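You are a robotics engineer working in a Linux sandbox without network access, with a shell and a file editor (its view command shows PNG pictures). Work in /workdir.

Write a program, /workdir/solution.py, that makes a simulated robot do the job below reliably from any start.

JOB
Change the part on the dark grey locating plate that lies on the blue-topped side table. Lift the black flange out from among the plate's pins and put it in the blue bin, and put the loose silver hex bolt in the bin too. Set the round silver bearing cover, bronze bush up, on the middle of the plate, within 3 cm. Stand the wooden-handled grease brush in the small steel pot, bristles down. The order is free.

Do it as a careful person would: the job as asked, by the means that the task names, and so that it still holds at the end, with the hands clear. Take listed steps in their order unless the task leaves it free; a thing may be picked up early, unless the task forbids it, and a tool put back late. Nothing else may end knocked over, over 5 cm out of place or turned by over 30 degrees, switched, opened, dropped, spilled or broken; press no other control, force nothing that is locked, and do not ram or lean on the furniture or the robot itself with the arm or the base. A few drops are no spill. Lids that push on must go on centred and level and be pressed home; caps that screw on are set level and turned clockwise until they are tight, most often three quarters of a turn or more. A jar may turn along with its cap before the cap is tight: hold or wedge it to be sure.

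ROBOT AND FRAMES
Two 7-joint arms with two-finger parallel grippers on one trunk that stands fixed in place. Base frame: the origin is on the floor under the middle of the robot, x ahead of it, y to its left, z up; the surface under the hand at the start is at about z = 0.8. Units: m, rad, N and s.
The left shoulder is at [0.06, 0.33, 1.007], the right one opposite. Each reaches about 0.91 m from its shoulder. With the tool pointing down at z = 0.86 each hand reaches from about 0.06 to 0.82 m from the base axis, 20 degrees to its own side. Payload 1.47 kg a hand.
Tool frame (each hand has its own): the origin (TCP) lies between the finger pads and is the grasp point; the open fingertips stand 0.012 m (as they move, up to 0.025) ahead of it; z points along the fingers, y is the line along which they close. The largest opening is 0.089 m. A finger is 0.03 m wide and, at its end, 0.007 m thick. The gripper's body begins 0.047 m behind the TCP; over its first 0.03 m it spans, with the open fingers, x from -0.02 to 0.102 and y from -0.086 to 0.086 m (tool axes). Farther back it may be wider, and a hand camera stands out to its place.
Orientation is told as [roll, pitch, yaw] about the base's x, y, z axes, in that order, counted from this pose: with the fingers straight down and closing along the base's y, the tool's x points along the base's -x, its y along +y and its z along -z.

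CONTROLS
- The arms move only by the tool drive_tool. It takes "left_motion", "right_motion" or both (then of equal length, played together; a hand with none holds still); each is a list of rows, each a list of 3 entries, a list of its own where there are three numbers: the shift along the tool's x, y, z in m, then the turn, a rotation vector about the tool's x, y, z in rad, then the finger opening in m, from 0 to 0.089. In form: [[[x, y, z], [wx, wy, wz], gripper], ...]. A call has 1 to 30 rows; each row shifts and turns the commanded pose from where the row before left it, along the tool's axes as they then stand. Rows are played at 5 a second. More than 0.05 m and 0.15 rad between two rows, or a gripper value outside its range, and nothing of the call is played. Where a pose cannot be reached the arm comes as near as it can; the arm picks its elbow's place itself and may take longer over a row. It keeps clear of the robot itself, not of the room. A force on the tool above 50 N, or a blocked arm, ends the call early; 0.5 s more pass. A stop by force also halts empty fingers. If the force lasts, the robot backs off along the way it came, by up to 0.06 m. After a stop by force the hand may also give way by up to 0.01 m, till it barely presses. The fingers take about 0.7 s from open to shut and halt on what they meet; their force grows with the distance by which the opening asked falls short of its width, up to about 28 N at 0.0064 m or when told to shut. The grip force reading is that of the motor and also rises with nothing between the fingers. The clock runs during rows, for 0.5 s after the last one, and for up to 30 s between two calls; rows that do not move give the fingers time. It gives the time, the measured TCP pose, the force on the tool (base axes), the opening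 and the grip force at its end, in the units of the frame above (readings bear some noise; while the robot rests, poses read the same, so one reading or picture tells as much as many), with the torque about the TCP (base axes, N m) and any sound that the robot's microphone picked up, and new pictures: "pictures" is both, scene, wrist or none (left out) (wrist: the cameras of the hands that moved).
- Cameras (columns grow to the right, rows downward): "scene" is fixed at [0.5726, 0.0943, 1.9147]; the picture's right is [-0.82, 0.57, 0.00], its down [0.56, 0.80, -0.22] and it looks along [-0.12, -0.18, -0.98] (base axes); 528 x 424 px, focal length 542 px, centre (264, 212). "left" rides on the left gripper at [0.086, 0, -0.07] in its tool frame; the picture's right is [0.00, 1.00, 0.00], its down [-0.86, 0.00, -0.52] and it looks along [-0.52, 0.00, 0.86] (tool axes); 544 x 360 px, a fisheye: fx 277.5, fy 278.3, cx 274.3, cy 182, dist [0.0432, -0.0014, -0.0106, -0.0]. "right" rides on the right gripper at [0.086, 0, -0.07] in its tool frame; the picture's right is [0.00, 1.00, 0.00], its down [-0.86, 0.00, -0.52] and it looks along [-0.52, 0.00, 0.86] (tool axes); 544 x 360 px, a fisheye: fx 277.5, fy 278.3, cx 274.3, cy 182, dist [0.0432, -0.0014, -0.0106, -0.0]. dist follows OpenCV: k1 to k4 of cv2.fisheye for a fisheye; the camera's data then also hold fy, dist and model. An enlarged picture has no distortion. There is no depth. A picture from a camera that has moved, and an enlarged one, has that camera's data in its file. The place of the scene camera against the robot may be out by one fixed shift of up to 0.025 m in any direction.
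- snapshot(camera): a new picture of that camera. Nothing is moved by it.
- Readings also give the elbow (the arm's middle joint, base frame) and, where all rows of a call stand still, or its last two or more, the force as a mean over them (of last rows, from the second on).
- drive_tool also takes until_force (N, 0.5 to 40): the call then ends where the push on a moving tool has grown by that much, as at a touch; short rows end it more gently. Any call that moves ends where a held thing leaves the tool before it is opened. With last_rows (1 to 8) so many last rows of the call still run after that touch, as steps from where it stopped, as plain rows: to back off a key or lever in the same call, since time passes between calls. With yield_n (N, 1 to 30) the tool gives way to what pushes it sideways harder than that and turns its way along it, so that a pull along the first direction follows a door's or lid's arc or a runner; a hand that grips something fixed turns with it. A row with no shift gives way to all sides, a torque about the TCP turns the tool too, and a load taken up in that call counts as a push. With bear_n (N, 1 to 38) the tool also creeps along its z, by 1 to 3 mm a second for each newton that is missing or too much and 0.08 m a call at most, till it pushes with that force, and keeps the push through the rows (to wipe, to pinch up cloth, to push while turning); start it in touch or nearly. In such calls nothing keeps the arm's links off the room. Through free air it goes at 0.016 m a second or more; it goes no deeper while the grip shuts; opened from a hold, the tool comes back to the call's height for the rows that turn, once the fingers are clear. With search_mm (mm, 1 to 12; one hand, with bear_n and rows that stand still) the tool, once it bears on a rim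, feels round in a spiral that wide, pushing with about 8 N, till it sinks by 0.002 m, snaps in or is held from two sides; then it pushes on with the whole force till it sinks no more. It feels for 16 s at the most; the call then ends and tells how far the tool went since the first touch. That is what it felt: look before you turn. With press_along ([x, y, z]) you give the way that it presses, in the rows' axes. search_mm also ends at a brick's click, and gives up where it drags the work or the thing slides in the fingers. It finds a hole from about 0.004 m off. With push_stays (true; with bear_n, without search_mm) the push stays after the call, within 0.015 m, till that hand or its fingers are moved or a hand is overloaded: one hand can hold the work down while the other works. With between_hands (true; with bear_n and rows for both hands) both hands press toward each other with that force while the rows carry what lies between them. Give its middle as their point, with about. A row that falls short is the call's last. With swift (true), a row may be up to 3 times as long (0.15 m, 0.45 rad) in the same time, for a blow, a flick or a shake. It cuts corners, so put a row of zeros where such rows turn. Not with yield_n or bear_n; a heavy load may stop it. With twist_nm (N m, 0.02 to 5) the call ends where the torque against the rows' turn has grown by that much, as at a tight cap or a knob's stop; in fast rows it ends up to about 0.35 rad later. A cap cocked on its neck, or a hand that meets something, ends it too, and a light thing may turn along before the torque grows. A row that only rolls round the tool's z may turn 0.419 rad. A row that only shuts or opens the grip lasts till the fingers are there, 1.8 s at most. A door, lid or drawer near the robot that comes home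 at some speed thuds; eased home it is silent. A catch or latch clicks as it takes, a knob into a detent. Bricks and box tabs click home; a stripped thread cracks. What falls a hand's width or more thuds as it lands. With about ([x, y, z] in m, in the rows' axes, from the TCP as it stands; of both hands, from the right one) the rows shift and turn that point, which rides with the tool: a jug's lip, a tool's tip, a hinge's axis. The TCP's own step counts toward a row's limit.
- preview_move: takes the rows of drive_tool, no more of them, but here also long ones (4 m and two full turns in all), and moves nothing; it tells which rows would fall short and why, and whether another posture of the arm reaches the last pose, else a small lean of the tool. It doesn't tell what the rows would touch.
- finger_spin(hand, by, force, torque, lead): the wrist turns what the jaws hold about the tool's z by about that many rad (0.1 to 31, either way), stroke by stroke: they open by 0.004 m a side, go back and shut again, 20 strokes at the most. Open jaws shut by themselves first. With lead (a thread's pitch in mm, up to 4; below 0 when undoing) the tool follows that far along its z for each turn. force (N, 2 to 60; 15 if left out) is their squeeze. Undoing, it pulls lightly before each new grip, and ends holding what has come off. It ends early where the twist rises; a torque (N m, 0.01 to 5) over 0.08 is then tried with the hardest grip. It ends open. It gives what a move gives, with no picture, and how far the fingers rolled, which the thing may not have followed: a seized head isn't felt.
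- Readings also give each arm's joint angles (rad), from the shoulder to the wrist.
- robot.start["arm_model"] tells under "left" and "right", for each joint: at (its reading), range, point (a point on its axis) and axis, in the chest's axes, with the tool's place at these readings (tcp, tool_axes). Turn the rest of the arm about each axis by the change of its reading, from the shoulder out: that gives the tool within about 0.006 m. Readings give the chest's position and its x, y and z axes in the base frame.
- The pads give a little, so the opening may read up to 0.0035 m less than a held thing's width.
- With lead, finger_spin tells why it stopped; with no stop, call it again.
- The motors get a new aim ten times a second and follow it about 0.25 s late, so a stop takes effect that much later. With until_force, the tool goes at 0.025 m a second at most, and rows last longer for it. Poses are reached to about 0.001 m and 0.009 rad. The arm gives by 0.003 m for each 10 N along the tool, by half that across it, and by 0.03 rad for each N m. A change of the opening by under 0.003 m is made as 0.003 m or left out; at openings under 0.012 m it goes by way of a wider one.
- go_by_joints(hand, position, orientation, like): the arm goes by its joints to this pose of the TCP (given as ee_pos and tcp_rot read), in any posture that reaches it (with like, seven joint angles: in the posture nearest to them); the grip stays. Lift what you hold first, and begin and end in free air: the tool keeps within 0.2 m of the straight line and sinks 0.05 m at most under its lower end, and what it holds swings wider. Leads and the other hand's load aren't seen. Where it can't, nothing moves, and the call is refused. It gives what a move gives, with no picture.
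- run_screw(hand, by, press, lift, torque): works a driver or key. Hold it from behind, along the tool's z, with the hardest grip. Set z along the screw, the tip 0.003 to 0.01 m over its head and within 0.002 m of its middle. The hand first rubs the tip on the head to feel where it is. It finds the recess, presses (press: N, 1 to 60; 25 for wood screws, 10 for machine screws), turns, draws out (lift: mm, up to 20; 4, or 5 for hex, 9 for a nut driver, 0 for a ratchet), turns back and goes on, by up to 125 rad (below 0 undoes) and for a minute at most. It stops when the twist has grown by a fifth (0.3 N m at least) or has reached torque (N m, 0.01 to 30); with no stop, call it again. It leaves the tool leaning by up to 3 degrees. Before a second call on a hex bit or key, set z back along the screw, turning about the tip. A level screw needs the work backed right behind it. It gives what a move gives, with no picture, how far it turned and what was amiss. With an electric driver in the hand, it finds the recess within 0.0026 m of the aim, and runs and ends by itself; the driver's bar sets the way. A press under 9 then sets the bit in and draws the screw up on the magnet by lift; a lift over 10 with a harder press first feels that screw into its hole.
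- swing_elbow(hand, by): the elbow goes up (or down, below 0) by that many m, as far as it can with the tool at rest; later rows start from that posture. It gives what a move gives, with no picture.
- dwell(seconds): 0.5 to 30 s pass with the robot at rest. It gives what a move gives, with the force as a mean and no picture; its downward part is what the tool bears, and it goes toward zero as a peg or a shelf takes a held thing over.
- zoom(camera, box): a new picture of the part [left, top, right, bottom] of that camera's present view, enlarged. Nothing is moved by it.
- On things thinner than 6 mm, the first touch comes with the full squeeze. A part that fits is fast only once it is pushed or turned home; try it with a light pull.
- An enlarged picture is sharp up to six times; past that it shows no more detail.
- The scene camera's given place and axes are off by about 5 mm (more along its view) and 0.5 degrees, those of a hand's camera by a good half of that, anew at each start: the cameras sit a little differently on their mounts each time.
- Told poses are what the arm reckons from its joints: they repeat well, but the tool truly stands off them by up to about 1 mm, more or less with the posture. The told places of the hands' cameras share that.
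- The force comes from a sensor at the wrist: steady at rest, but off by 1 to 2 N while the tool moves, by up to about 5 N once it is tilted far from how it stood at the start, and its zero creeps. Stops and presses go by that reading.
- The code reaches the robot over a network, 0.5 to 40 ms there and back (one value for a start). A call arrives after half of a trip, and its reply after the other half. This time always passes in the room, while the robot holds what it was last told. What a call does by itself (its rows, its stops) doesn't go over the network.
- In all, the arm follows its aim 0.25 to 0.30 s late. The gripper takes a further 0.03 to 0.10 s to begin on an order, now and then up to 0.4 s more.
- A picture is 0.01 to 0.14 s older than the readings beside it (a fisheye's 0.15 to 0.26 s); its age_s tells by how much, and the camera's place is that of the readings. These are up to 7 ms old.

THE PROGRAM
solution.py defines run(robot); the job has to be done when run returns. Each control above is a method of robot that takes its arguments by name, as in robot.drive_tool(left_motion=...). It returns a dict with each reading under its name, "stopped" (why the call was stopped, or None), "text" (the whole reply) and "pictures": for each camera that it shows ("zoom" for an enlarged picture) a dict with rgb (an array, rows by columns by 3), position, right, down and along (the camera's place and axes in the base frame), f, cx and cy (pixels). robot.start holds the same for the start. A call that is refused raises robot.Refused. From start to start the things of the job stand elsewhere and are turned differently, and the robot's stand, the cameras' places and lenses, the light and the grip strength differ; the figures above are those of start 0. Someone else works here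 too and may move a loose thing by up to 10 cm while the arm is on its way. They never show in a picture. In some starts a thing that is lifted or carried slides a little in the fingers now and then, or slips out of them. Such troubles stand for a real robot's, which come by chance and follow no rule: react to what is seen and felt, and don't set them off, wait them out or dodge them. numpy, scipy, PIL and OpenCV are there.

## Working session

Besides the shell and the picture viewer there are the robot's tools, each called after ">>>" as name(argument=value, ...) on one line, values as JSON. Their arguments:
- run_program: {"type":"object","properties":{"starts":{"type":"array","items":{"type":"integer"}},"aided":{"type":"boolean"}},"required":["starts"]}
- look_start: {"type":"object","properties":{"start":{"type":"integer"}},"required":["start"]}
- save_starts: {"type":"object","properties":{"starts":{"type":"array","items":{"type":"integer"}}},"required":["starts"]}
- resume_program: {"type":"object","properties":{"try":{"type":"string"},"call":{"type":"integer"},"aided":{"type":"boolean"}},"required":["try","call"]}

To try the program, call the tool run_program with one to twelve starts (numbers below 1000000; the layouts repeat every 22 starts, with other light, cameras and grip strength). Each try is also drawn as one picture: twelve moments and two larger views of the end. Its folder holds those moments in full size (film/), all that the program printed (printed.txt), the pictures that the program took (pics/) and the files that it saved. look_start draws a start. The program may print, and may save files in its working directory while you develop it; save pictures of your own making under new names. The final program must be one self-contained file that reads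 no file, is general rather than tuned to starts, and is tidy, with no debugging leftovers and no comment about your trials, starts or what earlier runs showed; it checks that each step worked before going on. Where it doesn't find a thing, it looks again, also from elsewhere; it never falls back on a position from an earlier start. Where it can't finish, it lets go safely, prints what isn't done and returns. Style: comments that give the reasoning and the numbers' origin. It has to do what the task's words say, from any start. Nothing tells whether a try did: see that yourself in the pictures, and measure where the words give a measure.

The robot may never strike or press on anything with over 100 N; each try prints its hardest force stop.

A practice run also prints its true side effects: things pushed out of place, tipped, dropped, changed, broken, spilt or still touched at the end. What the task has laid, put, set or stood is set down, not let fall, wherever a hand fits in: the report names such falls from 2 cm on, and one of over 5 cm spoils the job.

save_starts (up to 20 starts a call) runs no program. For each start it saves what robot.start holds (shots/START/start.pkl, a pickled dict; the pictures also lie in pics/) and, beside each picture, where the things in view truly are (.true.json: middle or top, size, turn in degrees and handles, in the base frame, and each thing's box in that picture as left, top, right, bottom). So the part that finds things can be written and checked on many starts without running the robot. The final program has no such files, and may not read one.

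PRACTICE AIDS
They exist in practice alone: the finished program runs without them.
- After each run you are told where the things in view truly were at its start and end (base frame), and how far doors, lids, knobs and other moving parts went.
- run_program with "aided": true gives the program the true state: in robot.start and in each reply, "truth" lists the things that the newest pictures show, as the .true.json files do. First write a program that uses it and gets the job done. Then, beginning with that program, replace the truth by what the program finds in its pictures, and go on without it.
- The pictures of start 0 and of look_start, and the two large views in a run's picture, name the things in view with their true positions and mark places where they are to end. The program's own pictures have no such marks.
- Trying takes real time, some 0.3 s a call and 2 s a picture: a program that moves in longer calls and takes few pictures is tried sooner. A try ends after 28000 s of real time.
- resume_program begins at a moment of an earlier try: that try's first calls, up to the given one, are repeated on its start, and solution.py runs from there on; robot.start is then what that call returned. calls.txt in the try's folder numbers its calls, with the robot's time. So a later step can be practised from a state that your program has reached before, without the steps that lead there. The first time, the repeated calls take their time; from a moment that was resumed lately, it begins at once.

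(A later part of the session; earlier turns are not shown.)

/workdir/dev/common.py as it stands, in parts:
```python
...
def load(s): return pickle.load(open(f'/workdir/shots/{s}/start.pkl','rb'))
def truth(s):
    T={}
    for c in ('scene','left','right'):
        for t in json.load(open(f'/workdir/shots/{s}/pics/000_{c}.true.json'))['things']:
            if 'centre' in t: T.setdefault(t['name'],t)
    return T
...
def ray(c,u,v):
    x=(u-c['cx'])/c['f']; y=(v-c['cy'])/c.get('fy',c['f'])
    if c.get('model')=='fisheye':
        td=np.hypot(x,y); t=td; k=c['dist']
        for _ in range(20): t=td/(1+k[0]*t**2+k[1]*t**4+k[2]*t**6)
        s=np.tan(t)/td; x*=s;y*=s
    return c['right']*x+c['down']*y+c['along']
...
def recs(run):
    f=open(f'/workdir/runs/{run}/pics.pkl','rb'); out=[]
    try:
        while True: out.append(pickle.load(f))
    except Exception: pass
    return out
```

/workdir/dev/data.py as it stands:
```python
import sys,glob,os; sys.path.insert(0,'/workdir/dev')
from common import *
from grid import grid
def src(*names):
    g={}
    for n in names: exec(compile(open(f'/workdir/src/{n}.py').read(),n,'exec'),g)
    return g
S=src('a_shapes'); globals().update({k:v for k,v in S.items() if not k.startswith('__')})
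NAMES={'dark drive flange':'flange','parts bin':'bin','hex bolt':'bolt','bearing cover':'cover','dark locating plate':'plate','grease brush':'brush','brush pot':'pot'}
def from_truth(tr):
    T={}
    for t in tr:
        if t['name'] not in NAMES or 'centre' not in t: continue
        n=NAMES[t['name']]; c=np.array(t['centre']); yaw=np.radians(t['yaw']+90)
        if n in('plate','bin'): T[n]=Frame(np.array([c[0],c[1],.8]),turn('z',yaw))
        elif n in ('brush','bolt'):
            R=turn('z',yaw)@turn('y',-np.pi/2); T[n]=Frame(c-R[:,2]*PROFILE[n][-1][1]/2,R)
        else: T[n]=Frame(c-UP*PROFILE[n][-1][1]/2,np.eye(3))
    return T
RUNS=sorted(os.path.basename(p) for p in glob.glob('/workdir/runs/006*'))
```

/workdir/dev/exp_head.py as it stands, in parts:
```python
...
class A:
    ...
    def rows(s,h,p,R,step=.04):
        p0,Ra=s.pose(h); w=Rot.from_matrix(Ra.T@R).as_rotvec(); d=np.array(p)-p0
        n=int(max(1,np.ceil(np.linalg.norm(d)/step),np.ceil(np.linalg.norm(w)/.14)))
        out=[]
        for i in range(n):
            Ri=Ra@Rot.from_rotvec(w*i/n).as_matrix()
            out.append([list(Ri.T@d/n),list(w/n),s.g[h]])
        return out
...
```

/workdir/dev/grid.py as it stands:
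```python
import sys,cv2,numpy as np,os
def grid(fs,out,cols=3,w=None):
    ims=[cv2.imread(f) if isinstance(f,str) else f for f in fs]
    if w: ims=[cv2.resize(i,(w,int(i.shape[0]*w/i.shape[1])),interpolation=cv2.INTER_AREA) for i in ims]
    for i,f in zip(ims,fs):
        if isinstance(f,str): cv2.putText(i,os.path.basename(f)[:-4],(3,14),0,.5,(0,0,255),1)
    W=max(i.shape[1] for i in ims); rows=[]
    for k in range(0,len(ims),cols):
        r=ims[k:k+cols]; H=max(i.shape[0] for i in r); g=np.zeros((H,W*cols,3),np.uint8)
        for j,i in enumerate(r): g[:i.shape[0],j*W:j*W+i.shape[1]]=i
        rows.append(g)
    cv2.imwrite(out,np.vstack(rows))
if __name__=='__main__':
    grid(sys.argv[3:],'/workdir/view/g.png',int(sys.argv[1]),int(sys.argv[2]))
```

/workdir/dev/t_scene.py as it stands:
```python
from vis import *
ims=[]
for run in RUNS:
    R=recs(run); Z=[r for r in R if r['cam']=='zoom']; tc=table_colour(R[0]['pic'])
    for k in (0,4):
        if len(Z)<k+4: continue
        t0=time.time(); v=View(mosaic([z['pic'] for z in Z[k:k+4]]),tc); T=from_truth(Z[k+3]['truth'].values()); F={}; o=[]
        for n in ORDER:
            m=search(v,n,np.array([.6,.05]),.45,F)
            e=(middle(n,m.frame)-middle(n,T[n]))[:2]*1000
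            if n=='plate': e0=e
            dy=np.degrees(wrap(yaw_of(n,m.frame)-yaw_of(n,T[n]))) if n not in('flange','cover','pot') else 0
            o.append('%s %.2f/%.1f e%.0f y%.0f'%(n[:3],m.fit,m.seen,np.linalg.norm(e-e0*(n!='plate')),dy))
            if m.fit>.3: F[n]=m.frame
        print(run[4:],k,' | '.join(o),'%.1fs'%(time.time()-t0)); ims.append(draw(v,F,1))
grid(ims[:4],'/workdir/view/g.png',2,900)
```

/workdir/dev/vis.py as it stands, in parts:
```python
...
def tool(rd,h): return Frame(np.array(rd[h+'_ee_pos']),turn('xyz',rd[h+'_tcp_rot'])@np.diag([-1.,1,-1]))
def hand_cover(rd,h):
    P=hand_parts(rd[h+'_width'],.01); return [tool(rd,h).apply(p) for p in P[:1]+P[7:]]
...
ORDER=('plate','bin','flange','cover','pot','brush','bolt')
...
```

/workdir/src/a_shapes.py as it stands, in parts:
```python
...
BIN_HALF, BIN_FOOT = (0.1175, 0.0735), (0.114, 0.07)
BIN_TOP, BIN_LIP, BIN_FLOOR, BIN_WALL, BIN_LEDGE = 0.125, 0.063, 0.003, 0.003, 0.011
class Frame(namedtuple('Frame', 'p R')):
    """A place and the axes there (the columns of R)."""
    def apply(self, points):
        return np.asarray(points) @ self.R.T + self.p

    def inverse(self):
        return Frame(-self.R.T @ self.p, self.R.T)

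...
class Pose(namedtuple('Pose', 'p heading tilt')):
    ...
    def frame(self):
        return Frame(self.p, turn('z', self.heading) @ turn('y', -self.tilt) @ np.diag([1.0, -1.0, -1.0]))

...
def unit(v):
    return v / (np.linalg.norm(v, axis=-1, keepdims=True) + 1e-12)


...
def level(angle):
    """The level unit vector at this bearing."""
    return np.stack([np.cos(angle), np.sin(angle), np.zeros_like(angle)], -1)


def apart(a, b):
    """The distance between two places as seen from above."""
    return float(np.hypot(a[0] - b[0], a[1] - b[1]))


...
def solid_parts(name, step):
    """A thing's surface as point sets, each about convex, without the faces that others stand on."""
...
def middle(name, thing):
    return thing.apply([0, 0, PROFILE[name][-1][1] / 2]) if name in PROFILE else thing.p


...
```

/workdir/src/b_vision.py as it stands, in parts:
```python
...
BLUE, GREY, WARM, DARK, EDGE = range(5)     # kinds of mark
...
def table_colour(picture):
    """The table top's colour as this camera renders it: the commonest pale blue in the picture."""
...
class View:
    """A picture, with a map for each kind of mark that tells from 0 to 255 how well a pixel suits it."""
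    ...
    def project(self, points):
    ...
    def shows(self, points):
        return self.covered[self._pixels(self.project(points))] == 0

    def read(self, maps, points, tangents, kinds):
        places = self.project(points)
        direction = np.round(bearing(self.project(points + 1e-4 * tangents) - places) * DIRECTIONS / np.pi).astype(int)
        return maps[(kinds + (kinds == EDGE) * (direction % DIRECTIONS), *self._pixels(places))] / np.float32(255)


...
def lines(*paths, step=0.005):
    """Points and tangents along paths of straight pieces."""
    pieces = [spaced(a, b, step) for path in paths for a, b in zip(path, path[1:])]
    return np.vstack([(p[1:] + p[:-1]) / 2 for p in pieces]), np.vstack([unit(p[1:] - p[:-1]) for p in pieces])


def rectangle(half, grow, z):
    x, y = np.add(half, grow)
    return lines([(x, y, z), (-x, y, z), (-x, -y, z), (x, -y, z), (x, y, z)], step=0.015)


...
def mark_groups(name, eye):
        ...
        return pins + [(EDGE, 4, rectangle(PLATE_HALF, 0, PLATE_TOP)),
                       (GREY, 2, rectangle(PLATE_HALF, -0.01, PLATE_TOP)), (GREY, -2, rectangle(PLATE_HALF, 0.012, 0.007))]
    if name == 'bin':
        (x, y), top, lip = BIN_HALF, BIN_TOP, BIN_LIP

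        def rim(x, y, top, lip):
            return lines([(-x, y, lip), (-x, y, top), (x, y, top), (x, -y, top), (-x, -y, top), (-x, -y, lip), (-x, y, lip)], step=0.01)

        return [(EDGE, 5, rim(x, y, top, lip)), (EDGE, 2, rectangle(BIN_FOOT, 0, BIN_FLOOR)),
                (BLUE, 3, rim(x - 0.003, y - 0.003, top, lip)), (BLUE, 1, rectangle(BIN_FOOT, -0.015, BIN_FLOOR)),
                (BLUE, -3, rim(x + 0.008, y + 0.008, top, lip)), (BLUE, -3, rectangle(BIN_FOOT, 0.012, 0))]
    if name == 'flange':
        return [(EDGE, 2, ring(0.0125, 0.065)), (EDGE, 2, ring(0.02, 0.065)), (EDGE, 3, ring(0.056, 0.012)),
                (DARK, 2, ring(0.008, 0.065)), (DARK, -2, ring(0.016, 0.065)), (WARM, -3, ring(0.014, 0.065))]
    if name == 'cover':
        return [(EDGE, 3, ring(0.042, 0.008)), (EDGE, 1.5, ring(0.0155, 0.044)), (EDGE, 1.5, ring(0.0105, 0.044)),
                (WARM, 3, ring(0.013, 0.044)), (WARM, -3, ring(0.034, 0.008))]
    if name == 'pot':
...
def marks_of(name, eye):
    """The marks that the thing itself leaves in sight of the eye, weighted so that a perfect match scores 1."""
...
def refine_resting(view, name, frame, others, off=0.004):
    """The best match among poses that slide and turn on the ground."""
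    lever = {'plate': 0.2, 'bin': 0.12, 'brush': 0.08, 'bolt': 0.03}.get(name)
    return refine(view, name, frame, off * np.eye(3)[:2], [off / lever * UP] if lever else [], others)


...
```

View /workdir/view/g.png

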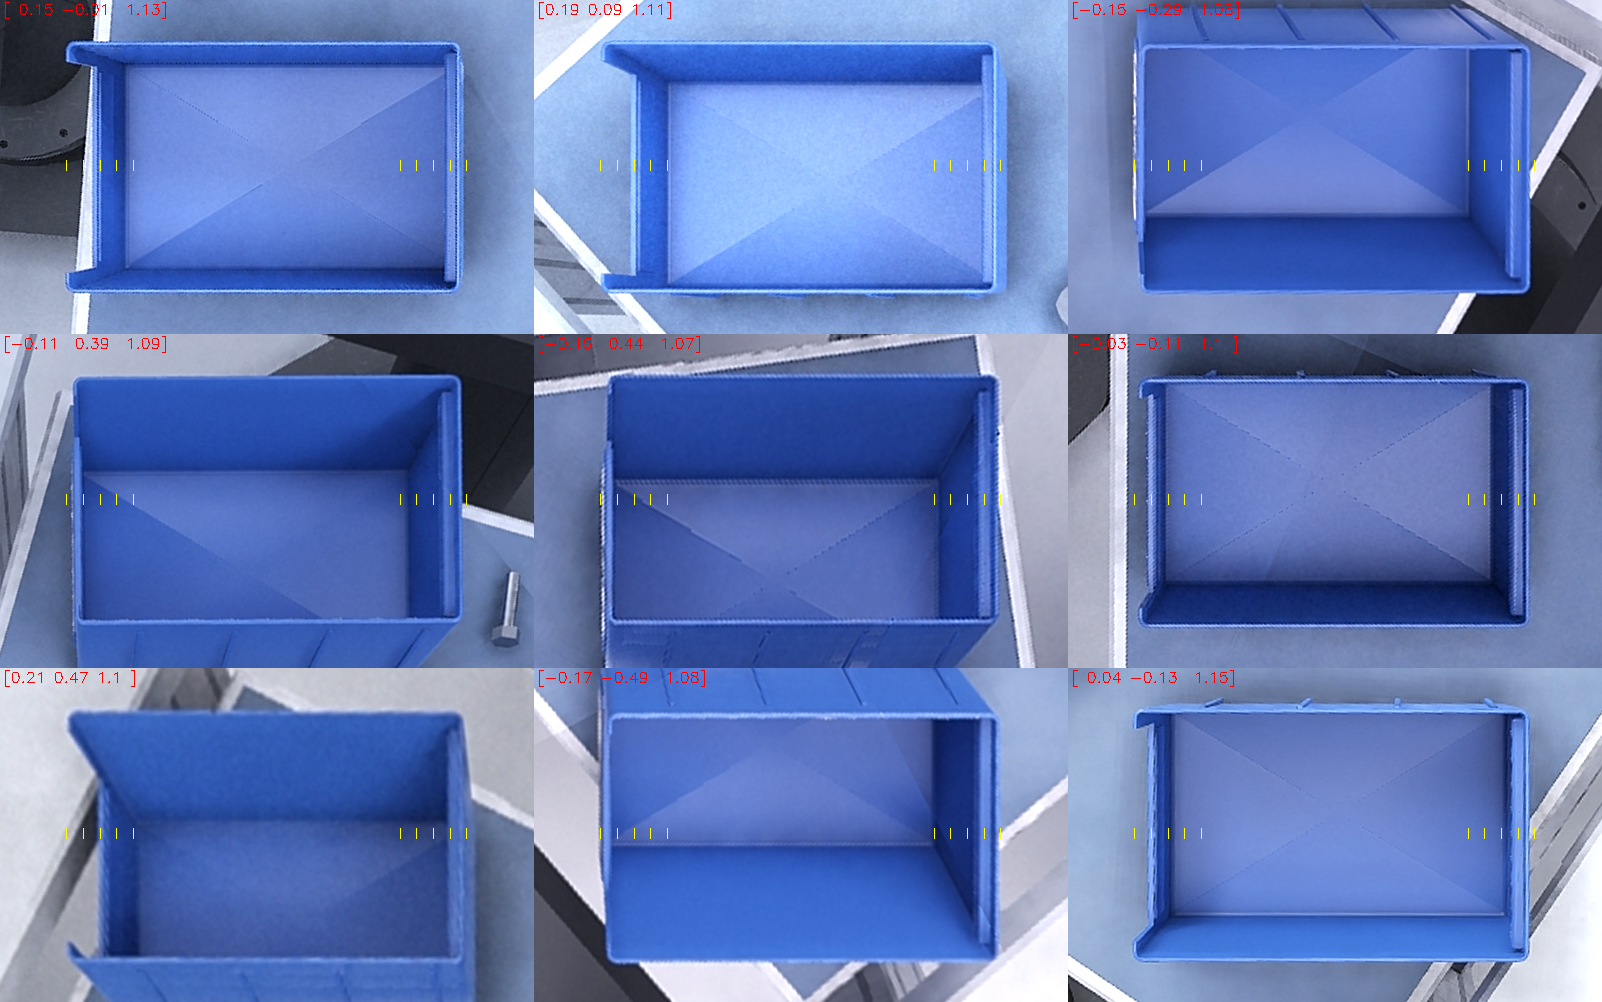

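```bash
cd /workdir/dev && python - <<'E'
p='/workdir/src/b_vision.py'; s=open(p).read()
s=s.replace("""(EDGE, 2, rectangle(BIN_FOOT, 0, BIN_FLOOR)),
""","""(EDGE, 2, rectangle(BIN_FOOT, 0, 0)), (EDGE, 1, rectangle(BIN_FOOT, -0.002, BIN_FLOOR)),
                (EDGE, 1, lines([(x - BIN_LEDGE, side * (y - BIN_LEDGE), top - BIN_LEDGE) for side in (1, -1)])),
""")
open(p,'w').write(s)
E
cat > t_hand.py <<'E'
from vis import *
rng=np.random.default_rng(1); inv={v:k for k,v in NAMES.items()}; rows=[]; 
for run in RUNS:
    R=recs(run); s=int(run.split('start')[1]); st=load(s); tc={h:table_colour(st['pictures'][h]) for h in('left','right')}
    for i,r in enumerate(R):
        h=r['cam']
        if h not in tc: continue
        T=from_truth(r['truth'].values()); cov=hand_cover(r['readings'],h); held=r['held'][1] if r['held'] else None
        if held=='brush' or r['truth']['brush']['centre'][2]>.83: continue
        if held: f=T.pop(held); cov+=[f.apply(p) for p in solid_parts(held,.01)]
        v=View(r['pic'],tc[h],cov)
        for n in T:
            if inv[n] not in r['fresh']: continue
            O={k:f for k,f in T.items() if k!=n}; d=np.linalg.norm(middle(n,T[n])-v.camera.p)
            f=Frame(T[n].p+.006*level(rng.uniform(0,7)),T[n].R)
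            m=refine_resting(v,n,f,O,.005)
            if m.seen<.25: continue
            m=refine_resting(v,n,m.frame,O,.002)
            e=apart(middle(n,m.frame),middle(n,T[n]))*1000
            w=refine_resting(v,n,Frame(T[n].p+rng.uniform(.02,.08)*level(rng.uniform(0,7)),T[n].R),O,.005)
            rows.append((run,i,n,m.fit,m.seen,e,d,w.fit,w.seen,apart(middle(n,w.frame),middle(n,T[n]))*1000))
pickle.dump(rows,open('/tmp/rows.pkl','wb'))
for n in ORDER:
    for lo,hi in((.25,.5),(.5,1.1)):
        A=np.array([r[3:] for r in rows if r[2]==n and lo<=r[4]<hi]); W=np.array([r[7] for r in rows if r[2]==n and lo<=r[8]<hi and r[9]>10]+[0])
        if len(A): print(n,lo,len(A),'fit',np.percentile(A[:,0],[0,3,10,50]).round(2),'err',np.percentile(A[:,2],[50,90,97,100]).round(1),'false',np.percentile(W,[50,90,97,100]).round(2))
E
time python t_hand.py; python t_scene.py | cut -d'|' -f2 | tr '\n' ' '
```

```text
plate 0.25 46 fit [0.4  0.57 0.62 0.71] err [ 3.1  8.3 11.  13.2] false [0.32 0.47 0.53 0.61]
plate 0.5 110 fit [0.51 0.53 0.6  0.67] err [ 2.9  6.8  8.9 12.8] false [0.25 0.43 0.48 0.49]
bin 0.25 64 fit [0.52 0.54 0.59 0.68] err [ 4.4  9.7 16.6 18.7] false [0.31 0.55 0.6  0.69]
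bin 0.5 85 fit [0.34 0.47 0.58 0.66] err [ 3.3  6.9 15.3 19.1] false [0.31 0.51 0.58 0.67]
flange 0.25 19 fit [0.4  0.46 0.57 0.67] err [3.  7.4 8.4 9.2] false [0.12 0.23 0.32 0.37]
flange 0.5 111 fit [0.17 0.49 0.56 0.71] err [ 2.9  5.4  7.7 19.7] false [0.17 0.22 0.27 0.32]
cover 0.25 11 fit [0.21 0.28 0.45 0.64] err [ 5.6 10.8 21.4 26. ] false [0.25 0.3  0.34 0.35]
cover 0.5 111 fit [0.51 0.55 0.63 0.76] err [ 5.4 13.6 16.2 16.8] false [0.1  0.59 0.69 0.74]
pot 0.25 10 fit [0.56 0.56 0.57 0.64] err [3.2 6.2 6.8 7. ] false [0.19 0.23 0.23 0.24]
pot 0.5 95 fit [0.36 0.46 0.55 0.67] err [ 3.5  6.8 10.  14.3] false [0.17 0.35 0.4  0.41]
brush 0.25 14 fit [0.57 0.59 0.65 0.75] err [3.3 5.2 5.7 5.8] false [0.25 0.68 0.74 0.77]
brush 0.5 113 fit [0.45 0.62 0.66 0.73] err [ 4.2  7.1  9.9 17.3] false [0.17 0.46 0.52 0.61]
bolt 0.25 8 fit [0.59 0.59 0.61 0.7 ] err [ 4.7  8.3 11.1 12.3] false [0.09 0.32 0.33 0.34]
bolt 0.5 104 fit [0.18 0.56 0.65 0.75] err [ 3.8  8.2  9.3 11.8] false [0.16 0.44 0.51 0.69]
 bin 0.70/1.0 e4 y-0   bin 0.69/1.0 e4 y-0   bin 0.69/1.0 e8 y0   bin 0.67/1.0 e8 y1   bin 0.73/1.0 e6 y0   bin 0.71/1.0 e6 y0   bin 0.74/1.0 e8 y-0   bin 0.71/1.0 e8 y-0   bin 0.76/1.0 e3 y-0   bin 0.66/1.0 e2 y0   bin 0.74/1.0 e4 y-1   bin 0.72/1.0 e4 y-1   bin 0.59/1.0 e11 y0   bin 0.61/1.0 e11 y1   bin 0.66/1.0 e10 y-1   bin 0.64/1.0 e11 y-1   bin 0.71/1.0 e4 y-1   bin 0.70/1.0 e3 y-1   bin 0.77/1.0 e3 y1   bin 0.77/1.0 e3 y1  
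real	1m11.144s
user	1m12.460s
sys	0m1.716s
```

```bash
cd /workdir/dev && cat > t_fing.py <<'E'
from vis import *
ims=[]
for s in range(40):
    st=load(s)
    for h in('left','right'):
        p=st['pictures'][h]; F=tool(st,h); c=F.inverse()@Frame(np.array(p['position']),np.array([p[k] for k in('right','down','along')]).T)
        if s<5: print(s,h,c.p.round(4),c.R[:,2].round(3),c.R[:,0].round(3),p['f'],p['cx'],p['cy'],p.get('model'),st[h+'_width'])
        if s in(0,1,3) : 
            im=(255*(p['rgb'][170:,:,::-1]/255.)**.55).astype(np.uint8); ims.append(cv2.resize(im,None,fx=3.2 if s==0 else 1.6,fy=3.2 if s==0 else 1.6,interpolation=cv2.INTER_CUBIC))
grid([ims[0],ims[1],np.hstack(ims[2:4]),np.hstack(ims[4:6])],'/workdir/view/g.png',1)
E
python t_fing.py
```

```text
0 left [ 0.0863 -0.     -0.0707] [-0.518 -0.     0.856] [-0.001  1.     0.   ] 277.5 274.3 182.0 fisheye 0.0888
0 right [ 0.086   0.0006 -0.07  ] [-0.518 -0.002  0.856] [-0.002  1.     0.002] 277.5 274.3 182.0 fisheye 0.0888
1 left [ 0.086   0.0002 -0.0705] [-0.519 -0.002  0.855] [-0.001  1.     0.001] 277.5 274.3 182.0 fisheye 0.0888
1 right [ 0.0862 -0.0007 -0.0703] [-0.518 -0.001  0.855] [-0.002  1.     0.   ] 277.5 274.3 182.0 fisheye 0.0888
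2 left [ 0.0861  0.0001 -0.0706] [-0.516  0.002  0.856] [ 0.001  1.    -0.002] 277.5 274.3 182.0 fisheye 0.0888
2 right [ 0.0859 -0.0005 -0.0705] [-0.517  0.     0.856] [-0.  1. -0.] 277.5 274.3 182.0 fisheye 0.0888
3 left [ 0.0863  0.0002 -0.0703] [-0.518 -0.001  0.855] [-0.001  1.     0.   ] 277.5 274.3 182.0 fisheye 0.0888
3 right [ 0.0859  0.0004 -0.0703] [-0.519 -0.     0.855] [-0.001  1.    -0.   ] 277.5 274.3 182.0 fisheye 0.0888
4 left [ 0.0864  0.     -0.0706] [-0.517 -0.     0.856] [-0.  1.  0.] 277.5 274.3 182.0 fisheye 0.0887
4 right [ 0.0863 -0.0006 -0.0701] [-0.517 -0.001  0.856] [-0.     1.     0.001] 277.5 274.3 182.0 fisheye 0.0887
```

View /workdir/view/g.png

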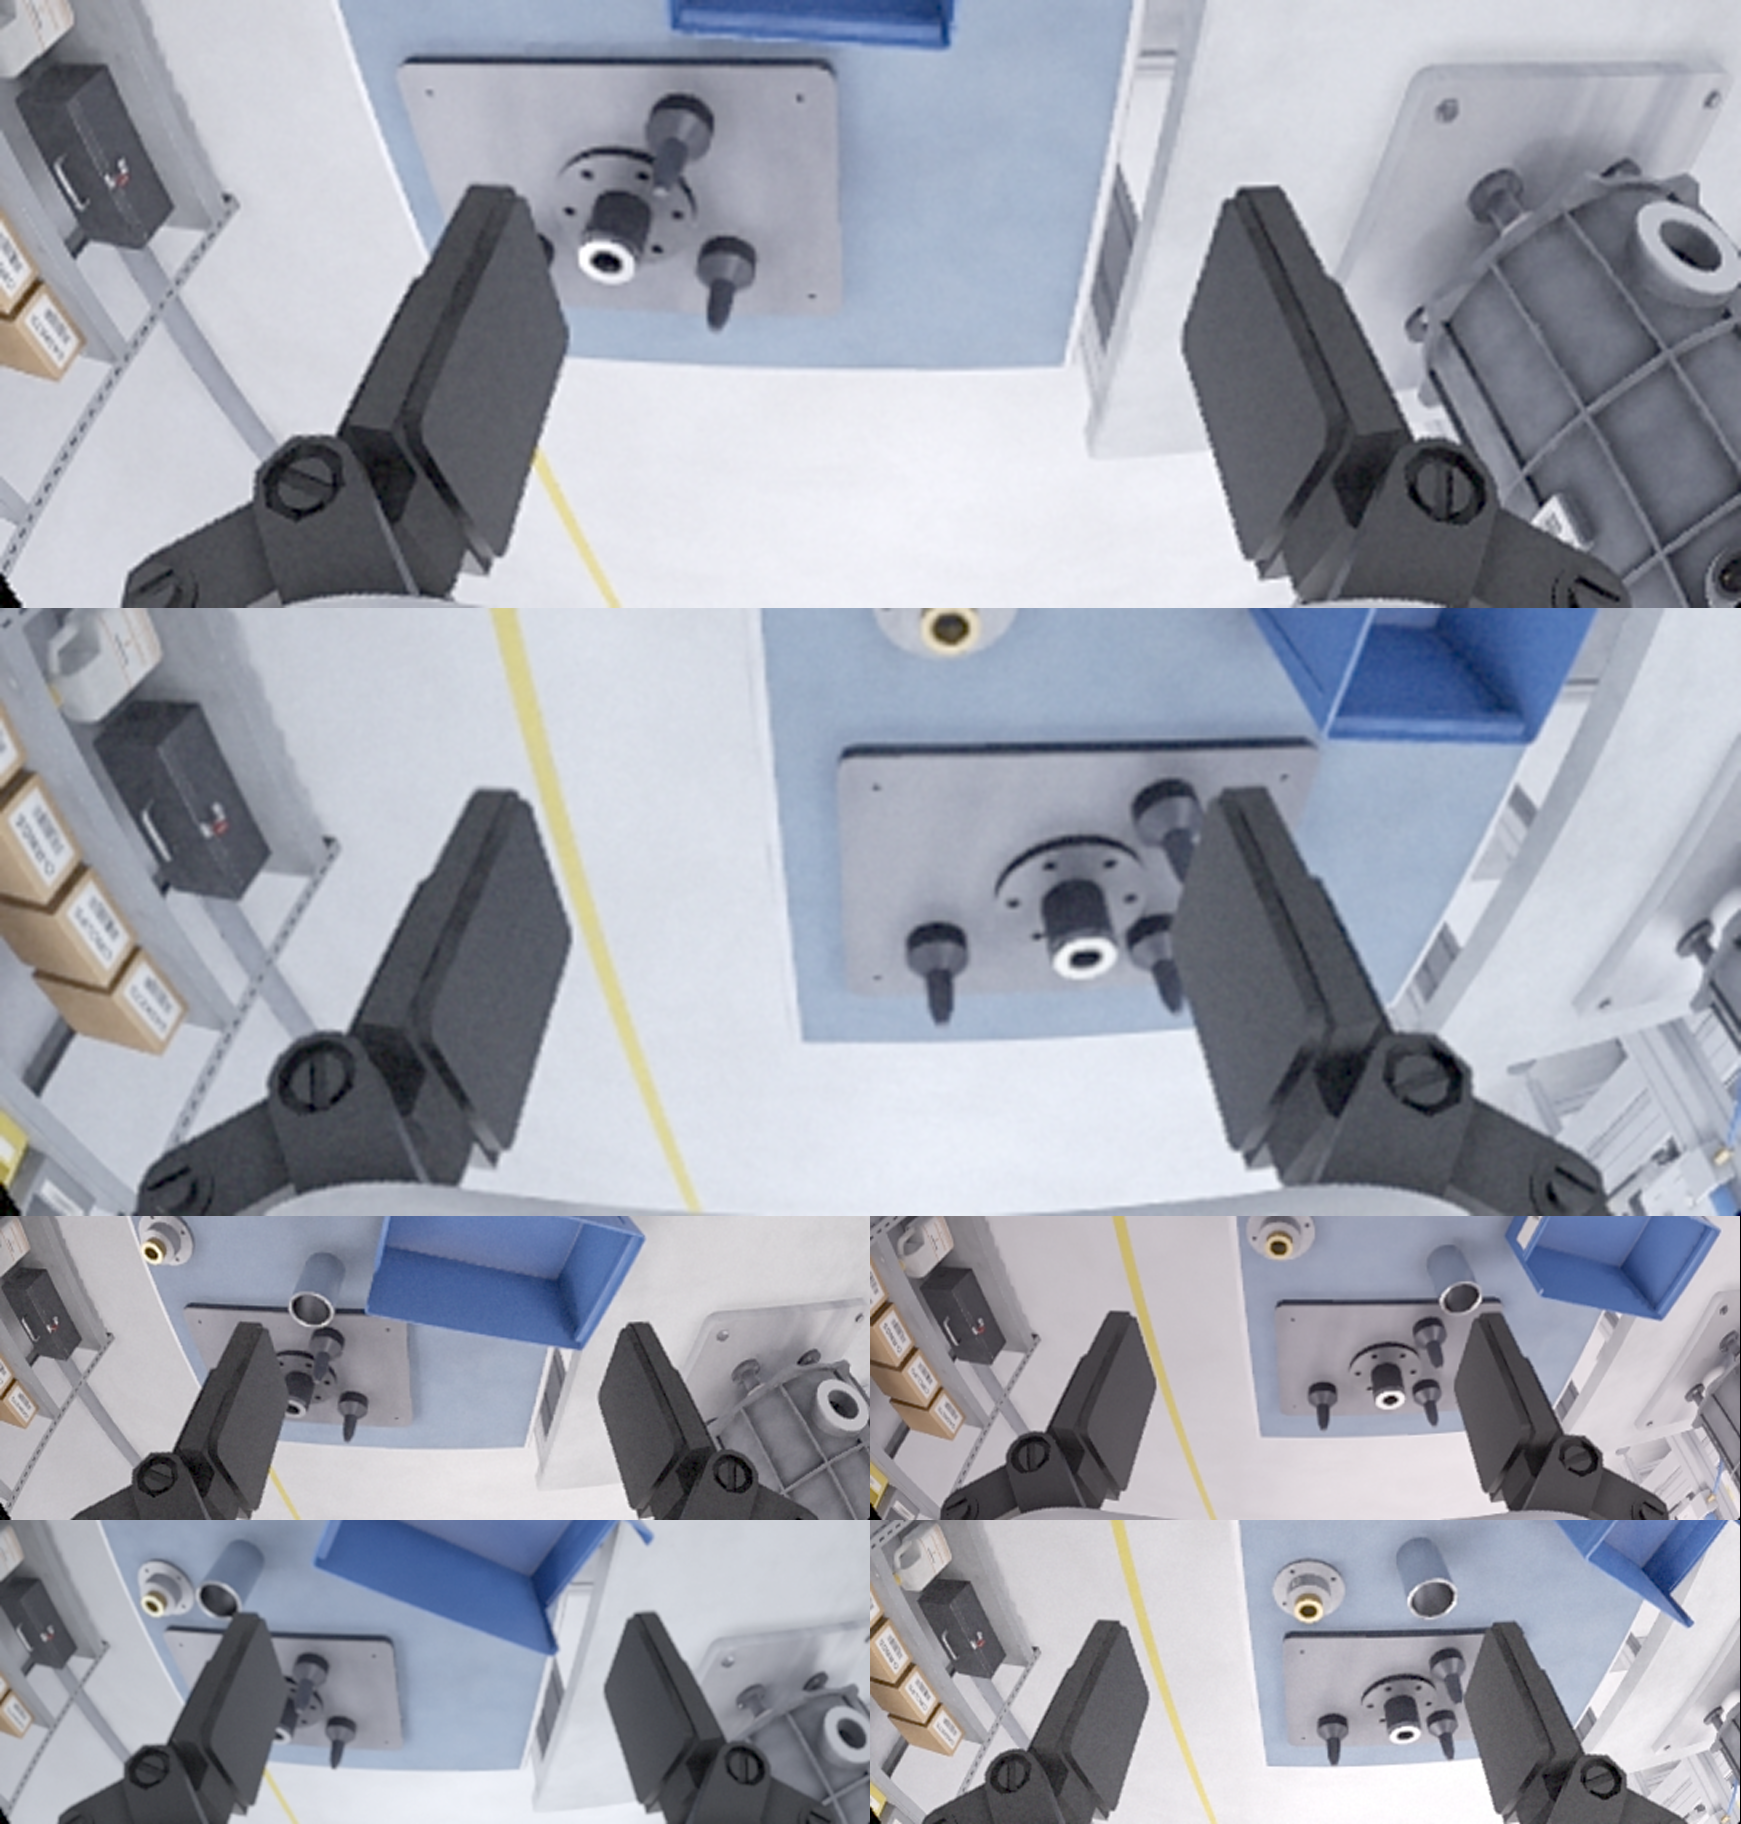

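```bash
cd /workdir/dev && cat > t_cal.py <<'E'
from vis import *
from scipy.optimize import least_squares
inv={v:k for k,v in NAMES.items()}; CAL={}; res={}
for run in RUNS:
    R=recs(run); s=int(run.split('start')[1]); st=load(s); tc={h:table_colour(st['pictures'][h]) for h in('left','right')}
    obs={'left':[],'right':[]}
    T0=truth(s); R+= [dict(cam=h,pic=st['pictures'][h],truth={NAMES[k]:t for k,t in T0.items() if k in NAMES},fresh=list(NAMES),readings=st,held=None) for h in tc]
    for i,r in enumerate(R):
        h=r['cam']
        if h not in tc: continue
        T=from_truth(r['truth'].values()); cov=hand_cover(r['readings'],h); held=r['held'][1] if r['held'] else None
        if held or r['truth']['brush']['centre'][2]>.83: continue
        v=View(r['pic'],tc[h],cov)
        for n in T:
            if inv[n] not in r['fresh']: continue
            O={k:f for k,f in T.items() if k!=n}
            m=refine_resting(v,n,T[n],O,.006)
            if m.seen<.6: continue
            m=refine_resting(v,n,m.frame,O,.002)
            if m.fit<.55: continue
            mk=marks_of(n,m.frame.inverse().apply(v.camera.p)); w=(mk.kinds==4)*mk.weights*v.shows(m.frame.apply(mk.points)); c=w@mk.points/w.sum()
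            C=v.camera.inverse(); obs[h].append((n,C.apply(m.frame.apply(c)),C.apply(T[n].apply(c)),v.camera.R))
    for h,o in obs.items():
        if len(o)<6: continue
        A=np.array([x[1] for x in o]); B=np.array([x[2] for x in o])
        def e(q):
            P=Rotation.from_rotvec(q[3:]).apply(B)+q[:3]; u=unit(A); return P-(P*u).sum(1,keepdims=True)*u
        q=least_squares(lambda q:np.r_[e(q).ravel()/.001,q[:3]/.005,q[3:]/.01],np.zeros(6),loss='cauchy').x; CAL[s,h]=q
        print(s,h,len(o),(q[:3]*1000).round(1),np.degrees(q[3:]).round(2),'res',np.percentile(np.linalg.norm(e(q),axis=1)*1000,[50,90]).round(1))
        for x,r in zip(o,e(q)): res.setdefault(x[0],[]).append(x[3]@r*1000)
for n,r in res.items(): print(n,np.mean(r,0).round(1),np.std(r,0).round(1),np.percentile(np.linalg.norm(r,axis=1),[50,90,100]).round(1))
pickle.dump(CAL,open('/workdir/dev/cal.pkl','wb'))
print(truth(0)['bearing cover'],truth(0)['hex bolt'])
E
python t_cal.py
```

```text
0 left 13 [ 1.2 -1.   2.1] [-0.08 -0.35 -0.1 ] res [0.9 3.8]
0 right 36 [-5.3  1.6  3. ] [0.63 1.04 0.41] res [1.3 5.4]
11 left 51 [ 3.4  2.7 -1.4] [ 0.06 -0.28  0.47] res [1.2 3.7]
11 right 28 [-2.9 -1.8 10. ] [-0.02 -0.11 -0.12] res [1.3 3.2]
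14 left 22 [ 2.3 -1.6  1.2] [ 0.2  -0.27 -0.16] res [1.2 2.8]
14 right 20 [-5.  -3.1 -2.6] [-0.11  0.17 -0.  ] res [1.5 2.8]
16 left 19 [-0.6 -3.7 -5.4] [ 0.07 -0.08 -0.41] res [1.3 3.6]
16 right 29 [ 1.6  1.2 -2.3] [ 0.02 -0.24  0.19] res [1.1 3.5]
2 left 26 [2.5 0.8 0.2] [-0.1  -0.3   0.14] res [1.1 2.6]
2 right 48 [ 3.8 -2.2  2.7] [-0.   -0.02 -0.08] res [1.1 4.7]
20 left 15 [0.8 0.4 7.4] [-0.1  -0.28 -0.03] res [0.9 3.2]
20 right 44 [-0.5  1.7  0.3] [-0.11  0.38 -0.24] res [1.  3.3]
3 left 38 [ 2.3 -1.5 -3.8] [ 0.08 -0.01  0.02] res [1.4 3.6]
3 right 20 [-0.  -2.2 -2.4] [-0.57  0.18  0.16] res [1.2 3.2]
5 left 15 [1.3 0.8 2.5] [-0.27  0.11  0.26] res [1. 5.]
5 right 29 [-1.   2.3 -1.1] [-0.06 -0.05 -0.23] res [1.2 2.6]
7 left 6 [ 0.9 -3.3  2. ] [-0.1  -0.45 -0.46] res [0.8 1. ]
7 right 28 [-1.8  1.6 -2.4] [ 0.06 -0.05 -0.11] res [1.2 2.9]
8 left 31 [0.2 3.2 0.4] [ 0.13 -0.08  0.3 ] res [1.  2.5]
8 right 21 [-2.   2.4  3.1] [0.11 0.17 0.04] res [0.9 2.9]
bin [0.4 0.5 0.4] [1.4 1.4 1.1] [1.5 3.2 8.8]
bolt [-0.1  0.3  0.2] [0.9 1.2 0.8] [1.  2.6 7. ]
brush [-0.4  0.  -0.1] [0.9 1.  0.7] [1.  2.4 5.6]
pot [ 0.1 -0.2  0.4] [0.8 0.9 0.6] [0.9 2.  5.3]
flange [-0.2 -0.1  0. ] [0.6 0.8 0.4] [0.7 1.6 3.8]
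cover [-0.2  1.1 -1.7] [1.7 1.8 1.6] [2.9 5.6 7.7]
plate [-0.3  0.3  0.4] [1.2 1.6 0.5] [1.3 3.5 5.3]
{'name': 'bearing cover', 'centre': [0.494, -0.15, 0.815], 'size': [0.084, 0.083, 0.03], 'yaw': 99.0, 'tilt': 0, 'foot_top_z': [0.8, 0.83], 'box': [198, 198, 238, 238]} {'name': 'hex bolt', 'centre': [0.326, -0.007, 0.807], 'size': [0.019, 0.016, 0.048], 'yaw': -90.0, 'tilt': 95, 'foot_top_z': [0.793, 0.821], 'box': [311, 221, 334, 236]}
```

```bash
cd /workdir/dev && sed -i "s|else: T\[n\]=Frame(c-UP\*PROFILE\[n\]\[-1\]\[1\]/2,np.eye(3))|else: T[n]=Frame(c-UP*(.03 if n=='cover' else PROFILE[n][-1][1])/2,np.eye(3))|" data.py && python t_cal.py | tail -27 && cat > t_fing2.py <<'E'
from vis import *
A=[];P=None; K=set()
for s in range(40):
    st=load(s)
    for h in('left','right'):
        p=st['pictures'][h]; K.add((p['f'],p['cx'],p['cy'],p['rgb'].shape)); g=p['rgb'][...,1].astype(np.float32); A.append(g/np.exp(table_colour(p)[1])*140)
print(K)
M=np.median(A,0); im=(255*(M[170:,:300]/255.).clip(0,1)**.6).astype(np.uint8); im=cv2.cvtColor(cv2.resize(im,None,fx=5,fy=5,interpolation=cv2.INTER_CUBIC),8)
c=cv2.findContours((cv2.resize(M,None,fx=5,fy=5,interpolation=cv2.INTER_CUBIC)[1100:,150:1200]<75).astype(np.uint8),0,1)[0]
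c=max(c,key=len); ap=cv2.approxPolyDP(c,4,True)[:,0]+[150,1100]
cam=dict(p,position=np.array([.086,0,-.07]),right=np.array([0,1.,0]),down=np.array([-.856,0,-.518]),along=np.array([-.518,0,.856]))
for i,q in enumerate(ap):
    u,v=(q+.5)/5; d=ray(cam,u,v); o=cam['position']
    print(i,(u,v),'x=.015',(o+d*(.015-o[0])/d[0]).round(4),'y=-.0444',(o+d*(-.0444)/d[1]).round(4))
    cv2.circle(im,(int(q[0]),int(q[1]-850)),3,(0,0,255),-1); cv2.putText(im,str(i),(int(q[0])+5,int(q[1]-850)),0,.6,(0,0,255),1)
cv2.imwrite('/workdir/view/g.png',im[:,:1100])
E
python t_fing2.py
```

```text
0 right 36 [-2.6 -0.2  5.4] [ 0.37  0.29 -0.24] res [1.1 2.2]
11 left 51 [ 3.2  1.7 -0.8] [-0.11 -0.26  0.34] res [0.9 2. ]
11 right 28 [-2.9 -1.3 10.5] [ 0.14 -0.11 -0.03] res [1.1 3.1]
14 left 22 [ 1.  -1.8  0.8] [ 0.15 -0.11 -0.15] res [1.  2.4]
14 right 20 [-4.9 -3.8 -2.4] [-0.2   0.18 -0.01] res [1.4 2.5]
16 left 19 [-0.5 -3.9 -5.3] [ 0.05 -0.08 -0.38] res [1.2 2.4]
16 right 28 [ 1.5  2.3 -2.2] [ 0.38 -0.24  0.06] res [1.2 2.2]
2 left 26 [2.4 1.2 0.3] [ 0.01 -0.27  0.18] res [0.9 1.7]
2 right 48 [ 4.  -2.4  2.6] [ 0.02 -0.06  0.01] res [0.8 1.8]
20 left 15 [0.2 0.5 7.3] [-0.1  -0.18  0.09] res [0.9 2.5]
20 right 44 [-0.5  1.8  0.7] [-0.03  0.4  -0.26] res [0.7 1.9]
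3 left 38 [ 2.1 -1.  -3.8] [0.25 0.05 0.05] res [1.1 2.2]
3 right 20 [ 0.1 -1.4 -2.4] [-0.42  0.15  0.21] res [0.9 2.7]
5 left 15 [1.4 0.5 3.8] [-0.26  0.08  0.26] res [0.7 3.2]
5 right 29 [-0.8  2.6 -1. ] [ 0.08 -0.08 -0.17] res [1.  1.9]
7 left 6 [ 0.9 -3.3  2. ] [-0.1  -0.45 -0.46] res [0.8 1. ]
7 right 28 [-2.   1.9 -1.9] [ 0.18 -0.01 -0.1 ] res [0.9 2.2]
8 left 31 [-0.1  3.3  0.8] [ 0.19 -0.01  0.31] res [0.8 1.9]
8 right 21 [-2.   2.   3.2] [0.09 0.17 0.04] res [0.9 1.2]
bin [0.3 0.4 0.2] [1.3 1.2 0.8] [1.5 2.9 6. ]
bolt [-0.2  0.4  0.1] [1.  1.  0.8] [1.1 2.5 4.8]
brush [-0.3  0.1 -0.3] [0.8 0.8 0.7] [1.  1.9 6.1]
pot [ 0.1 -0.2  0.3] [0.7 0.6 0.6] [0.9 1.9 2.6]
flange [-0.1 -0.1 -0. ] [0.6 0.8 0.4] [0.7 1.6 3.2]
cover [-0.  -0.1 -0.1] [0.6 0.6 0.4] [0.7 1.5 2.7]
plate [-0.3  0.4  0.2] [1.2 1.6 0.4] [1.2 3.3 5.7]
{'name': 'bearing cover', 'centre': [0.494, -0.15, 0.815], 'size': [0.084, 0.083, 0.03], 'yaw': 99.0, 'tilt': 0, 'foot_top_z': [0.8, 0.83], 'box': [198, 198, 238, 238]} {'name': 'hex bolt', 'centre': [0.326, -0.007, 0.807], 'size': [0.019, 0.016, 0.048], 'yaw': -90.0, 'tilt': 95, 'foot_top_z': [0.793, 0.821], 'box': [311, 221, 334, 236]}
{(277.5, 274.3, 182.0, (360, 544, 3))}
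0 (np.float64(162.1), np.float64(232.7)) x=.015 [ 0.015  -0.0446  0.0085] y=-.0444 [ 0.0153 -0.0444  0.0082]
1 (np.float64(155.5), np.float64(230.1)) x=.015 [ 0.015  -0.048   0.0099] y=-.0444 [ 0.0203 -0.0444  0.0039]
2 (np.float64(151.9), np.float64(230.3)) x=.015 [ 0.015  -0.0495  0.0097] y=-.0444 [ 0.0223 -0.0444  0.0014]
3 (np.float64(143.5), np.float64(234.9)) x=.015 [ 0.015  -0.0522  0.0067] y=-.0444 [ 0.0256 -0.0444 -0.0048]
4 (np.float64(134.3), np.float64(253.3)) x=.015 [ 0.015  -0.052  -0.0037] y=-.0444 [ 0.0254 -0.0444 -0.0135]
5 (np.float64(129.1), np.float64(259.7)) x=.015 [ 0.015  -0.0528 -0.0072] y=-.0444 [ 0.0263 -0.0444 -0.0172]
6 (np.float64(108.3), np.float64(300.3)) x=.015 [ 0.015  -0.0532 -0.0258] y=-.0444 [ 0.0268 -0.0444 -0.0331]
7 (np.float64(101.1), np.float64(306.5)) x=.015 [ 0.015  -0.0548 -0.0286] y=-.0444 [ 0.0285 -0.0444 -0.0364]
8 (np.float64(96.3), np.float64(308.3)) x=.015 [ 0.015  -0.0562 -0.0296] y=-.0444 [ 0.03   -0.0444 -0.0381]
9 (np.float64(86.5), np.float64(316.1)) x=.015 [ 0.015  -0.0585 -0.0331] y=-.0444 [ 0.0321 -0.0444 -0.042 ]
10 (np.float64(84.5), np.float64(316.5)) x=.015 [ 0.015  -0.0592 -0.0335] y=-.0444 [ 0.0327 -0.0444 -0.0426]
11 (np.float64(77.3), np.float64(327.1)) x=.015 [ 0.015  -0.0599 -0.0378] y=-.0444 [ 0.0334 -0.0444 -0.0461]
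12 (np.float64(63.3), np.float64(337.9)) x=.015 [ 0.015  -0.0632 -0.0427] y=-.0444 [ 0.0361 -0.0444 -0.0508]
13 (np.float64(56.7), np.float64(340.9)) x=.015 [ 0.015  -0.0652 -0.0444] y=-.0444 [ 0.0376 -0.0444 -0.0525]
14 (np.float64(46.7), np.float64(348.1)) x=.015 [ 0.015  -0.0677 -0.0479] y=-.0444 [ 0.0394 -0.0444 -0.0555]
15 (np.float64(37.9), np.float64(359.9)) x=.015 [ 0.015  -0.069  -0.0527] y=-.0444 [ 0.0403 -0.0444 -0.0589]
16 (np.float64(98.5), np.float64(359.9)) x=.015 [ 0.015  -0.0481 -0.0464] y=-.0444 [ 0.0204 -0.0444 -0.0482]
17 (np.float64(108.9), np.float64(358.1)) x=.015 [ 0.015  -0.045  -0.0451] y=-.0444 [ 0.016  -0.0444 -0.0454]
18 (np.float64(130.3), np.float64(358.9)) x=.015 [ 0.015  -0.0385 -0.0439] y=-.0444 [ 0.0042 -0.0444 -0.0399]
19 (np.float64(136.3), np.float64(357.3)) x=.015 [ 0.015  -0.0369 -0.0431] y=-.0444 [ 0.0006 -0.0444 -0.0376]
20 (np.float64(143.5), np.float64(350.7)) x=.015 [ 0.015  -0.0354 -0.0407] y=-.0444 [-0.003  -0.0444 -0.0333]
21 (np.float64(153.5), np.float64(345.9)) x=.015 [ 0.015  -0.0329 -0.0388] y=-.0444 [-0.0097 -0.0444 -0.0279]
22 (np.float64(159.3), np.float64(337.1)) x=.015 [ 0.015  -0.032  -0.0358] y=-.0444 [-0.0126 -0.0444 -0.0224]
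23 (np.float64(173.9), np.float64(287.9)) x=.015 [ 0.015  -0.032  -0.0178] y=-.0444 [-0.0124 -0.0444  0.0023]
24 (np.float64(178.7), np.float64(276.9)) x=.015 [ 0.015  -0.0316 -0.0131] y=-.0444 [-0.0138 -0.0444  0.0099]
25 (np.float64(177.3), np.float64(266.5)) x=.015 [ 0.015  -0.0333 -0.0086] y=-.0444 [-0.0087 -0.0444  0.0119]
26 (np.float64(166.9), np.float64(239.1)) x=.015 [ 0.015  -0.0414  0.005 ] y=-.0444 [ 0.0098 -0.0444  0.0105]
```

View /workdir/view/g.png

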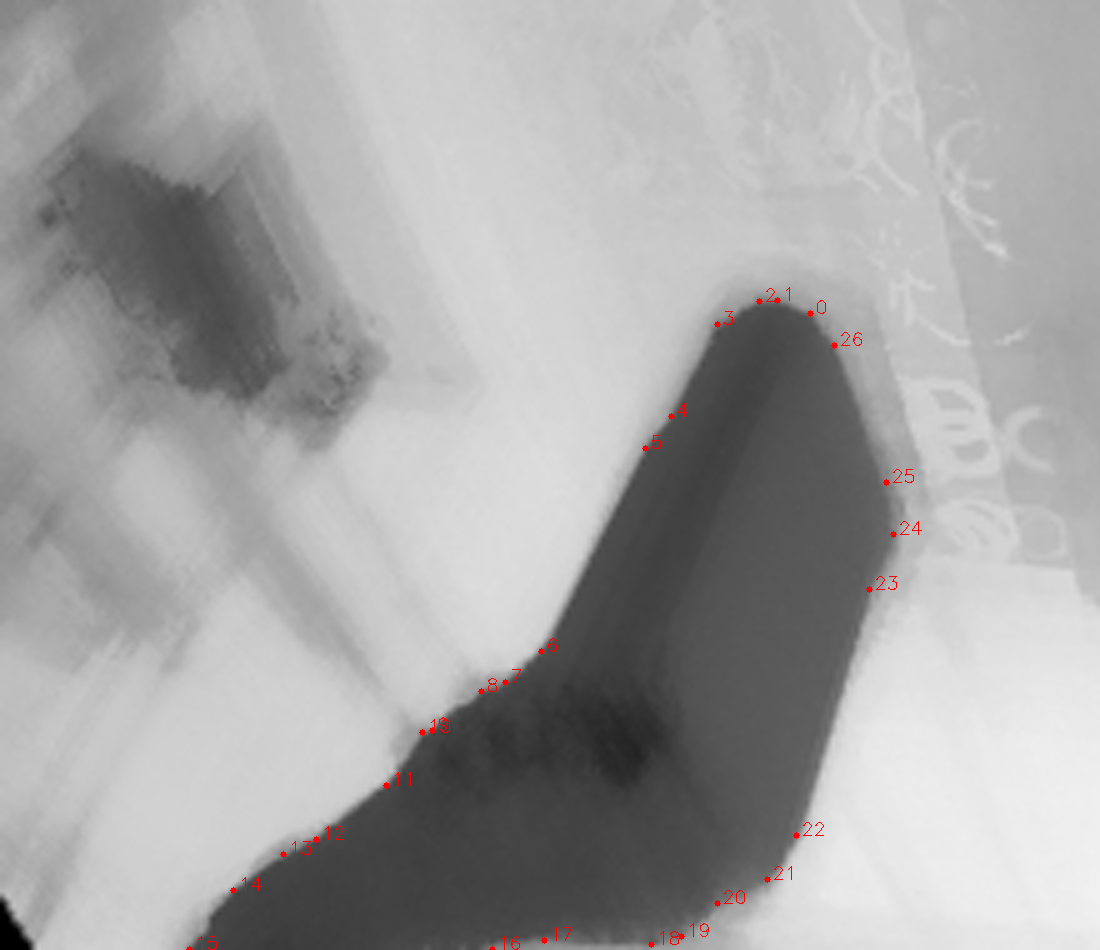

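```bash
cd /workdir/dev && cat > t_fing3.py <<'E'
from vis import *
CAL=pickle.load(open('cal.pkl','rb')); out=[]
VS=[]
for (s,h),q in CAL.items():
    st=load(s); p=st['pictures'][h]; v=View(p,table_colour(p)); 
    v.camera=v.camera@Frame(q[:3],Rotation.from_rotvec(q[3:]).as_matrix()).inverse(); VS.append((v,tool(st,h),p['rgb'][...,1].astype(np.float32)/np.exp(table_colour(p)[1])*140))
k=.0001
for plane in (0,1):
    a,b=np.meshgrid(np.arange(.035,.075,k) if plane==0 else np.arange(-.02,.02,k),np.arange(.02,-.055,-k)); A=[]
    for v,F,g in VS:
        for sg in(1,-1):
            P=np.dstack([a*0+.013,sg*a,b]) if plane==0 else np.dstack([a,a*0+sg*.0444,b])
            uv=(v.project(F.apply(P))-.5).astype(np.float32); A.append(cv2.remap(g,uv[...,0],uv[...,1],cv2.INTER_CUBIC))
    for M in (np.median(A,0),A[18]):
        im=cv2.cvtColor((255*(M/200.).clip(0,1)**.5).astype(np.uint8),8)
        for i in range(0,400,50): cv2.line(im,(i,0),(i,750),(0,200,0),1); cv2.putText(im,'%.0f'%(a[0,i]*1000),(i+2,12),0,.4,(0,0,255))
        for i in range(0,750,50): cv2.line(im,(0,i),(400,i),(0,200,0),1); cv2.putText(im,'%.0f'%(b[i,0]*1000),(2,i-2),0,.4,(0,0,255))
        out.append(im)
grid(out,'/workdir/view/g.png',4)
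E
python t_fing3.py
```

```text
(no output)
```

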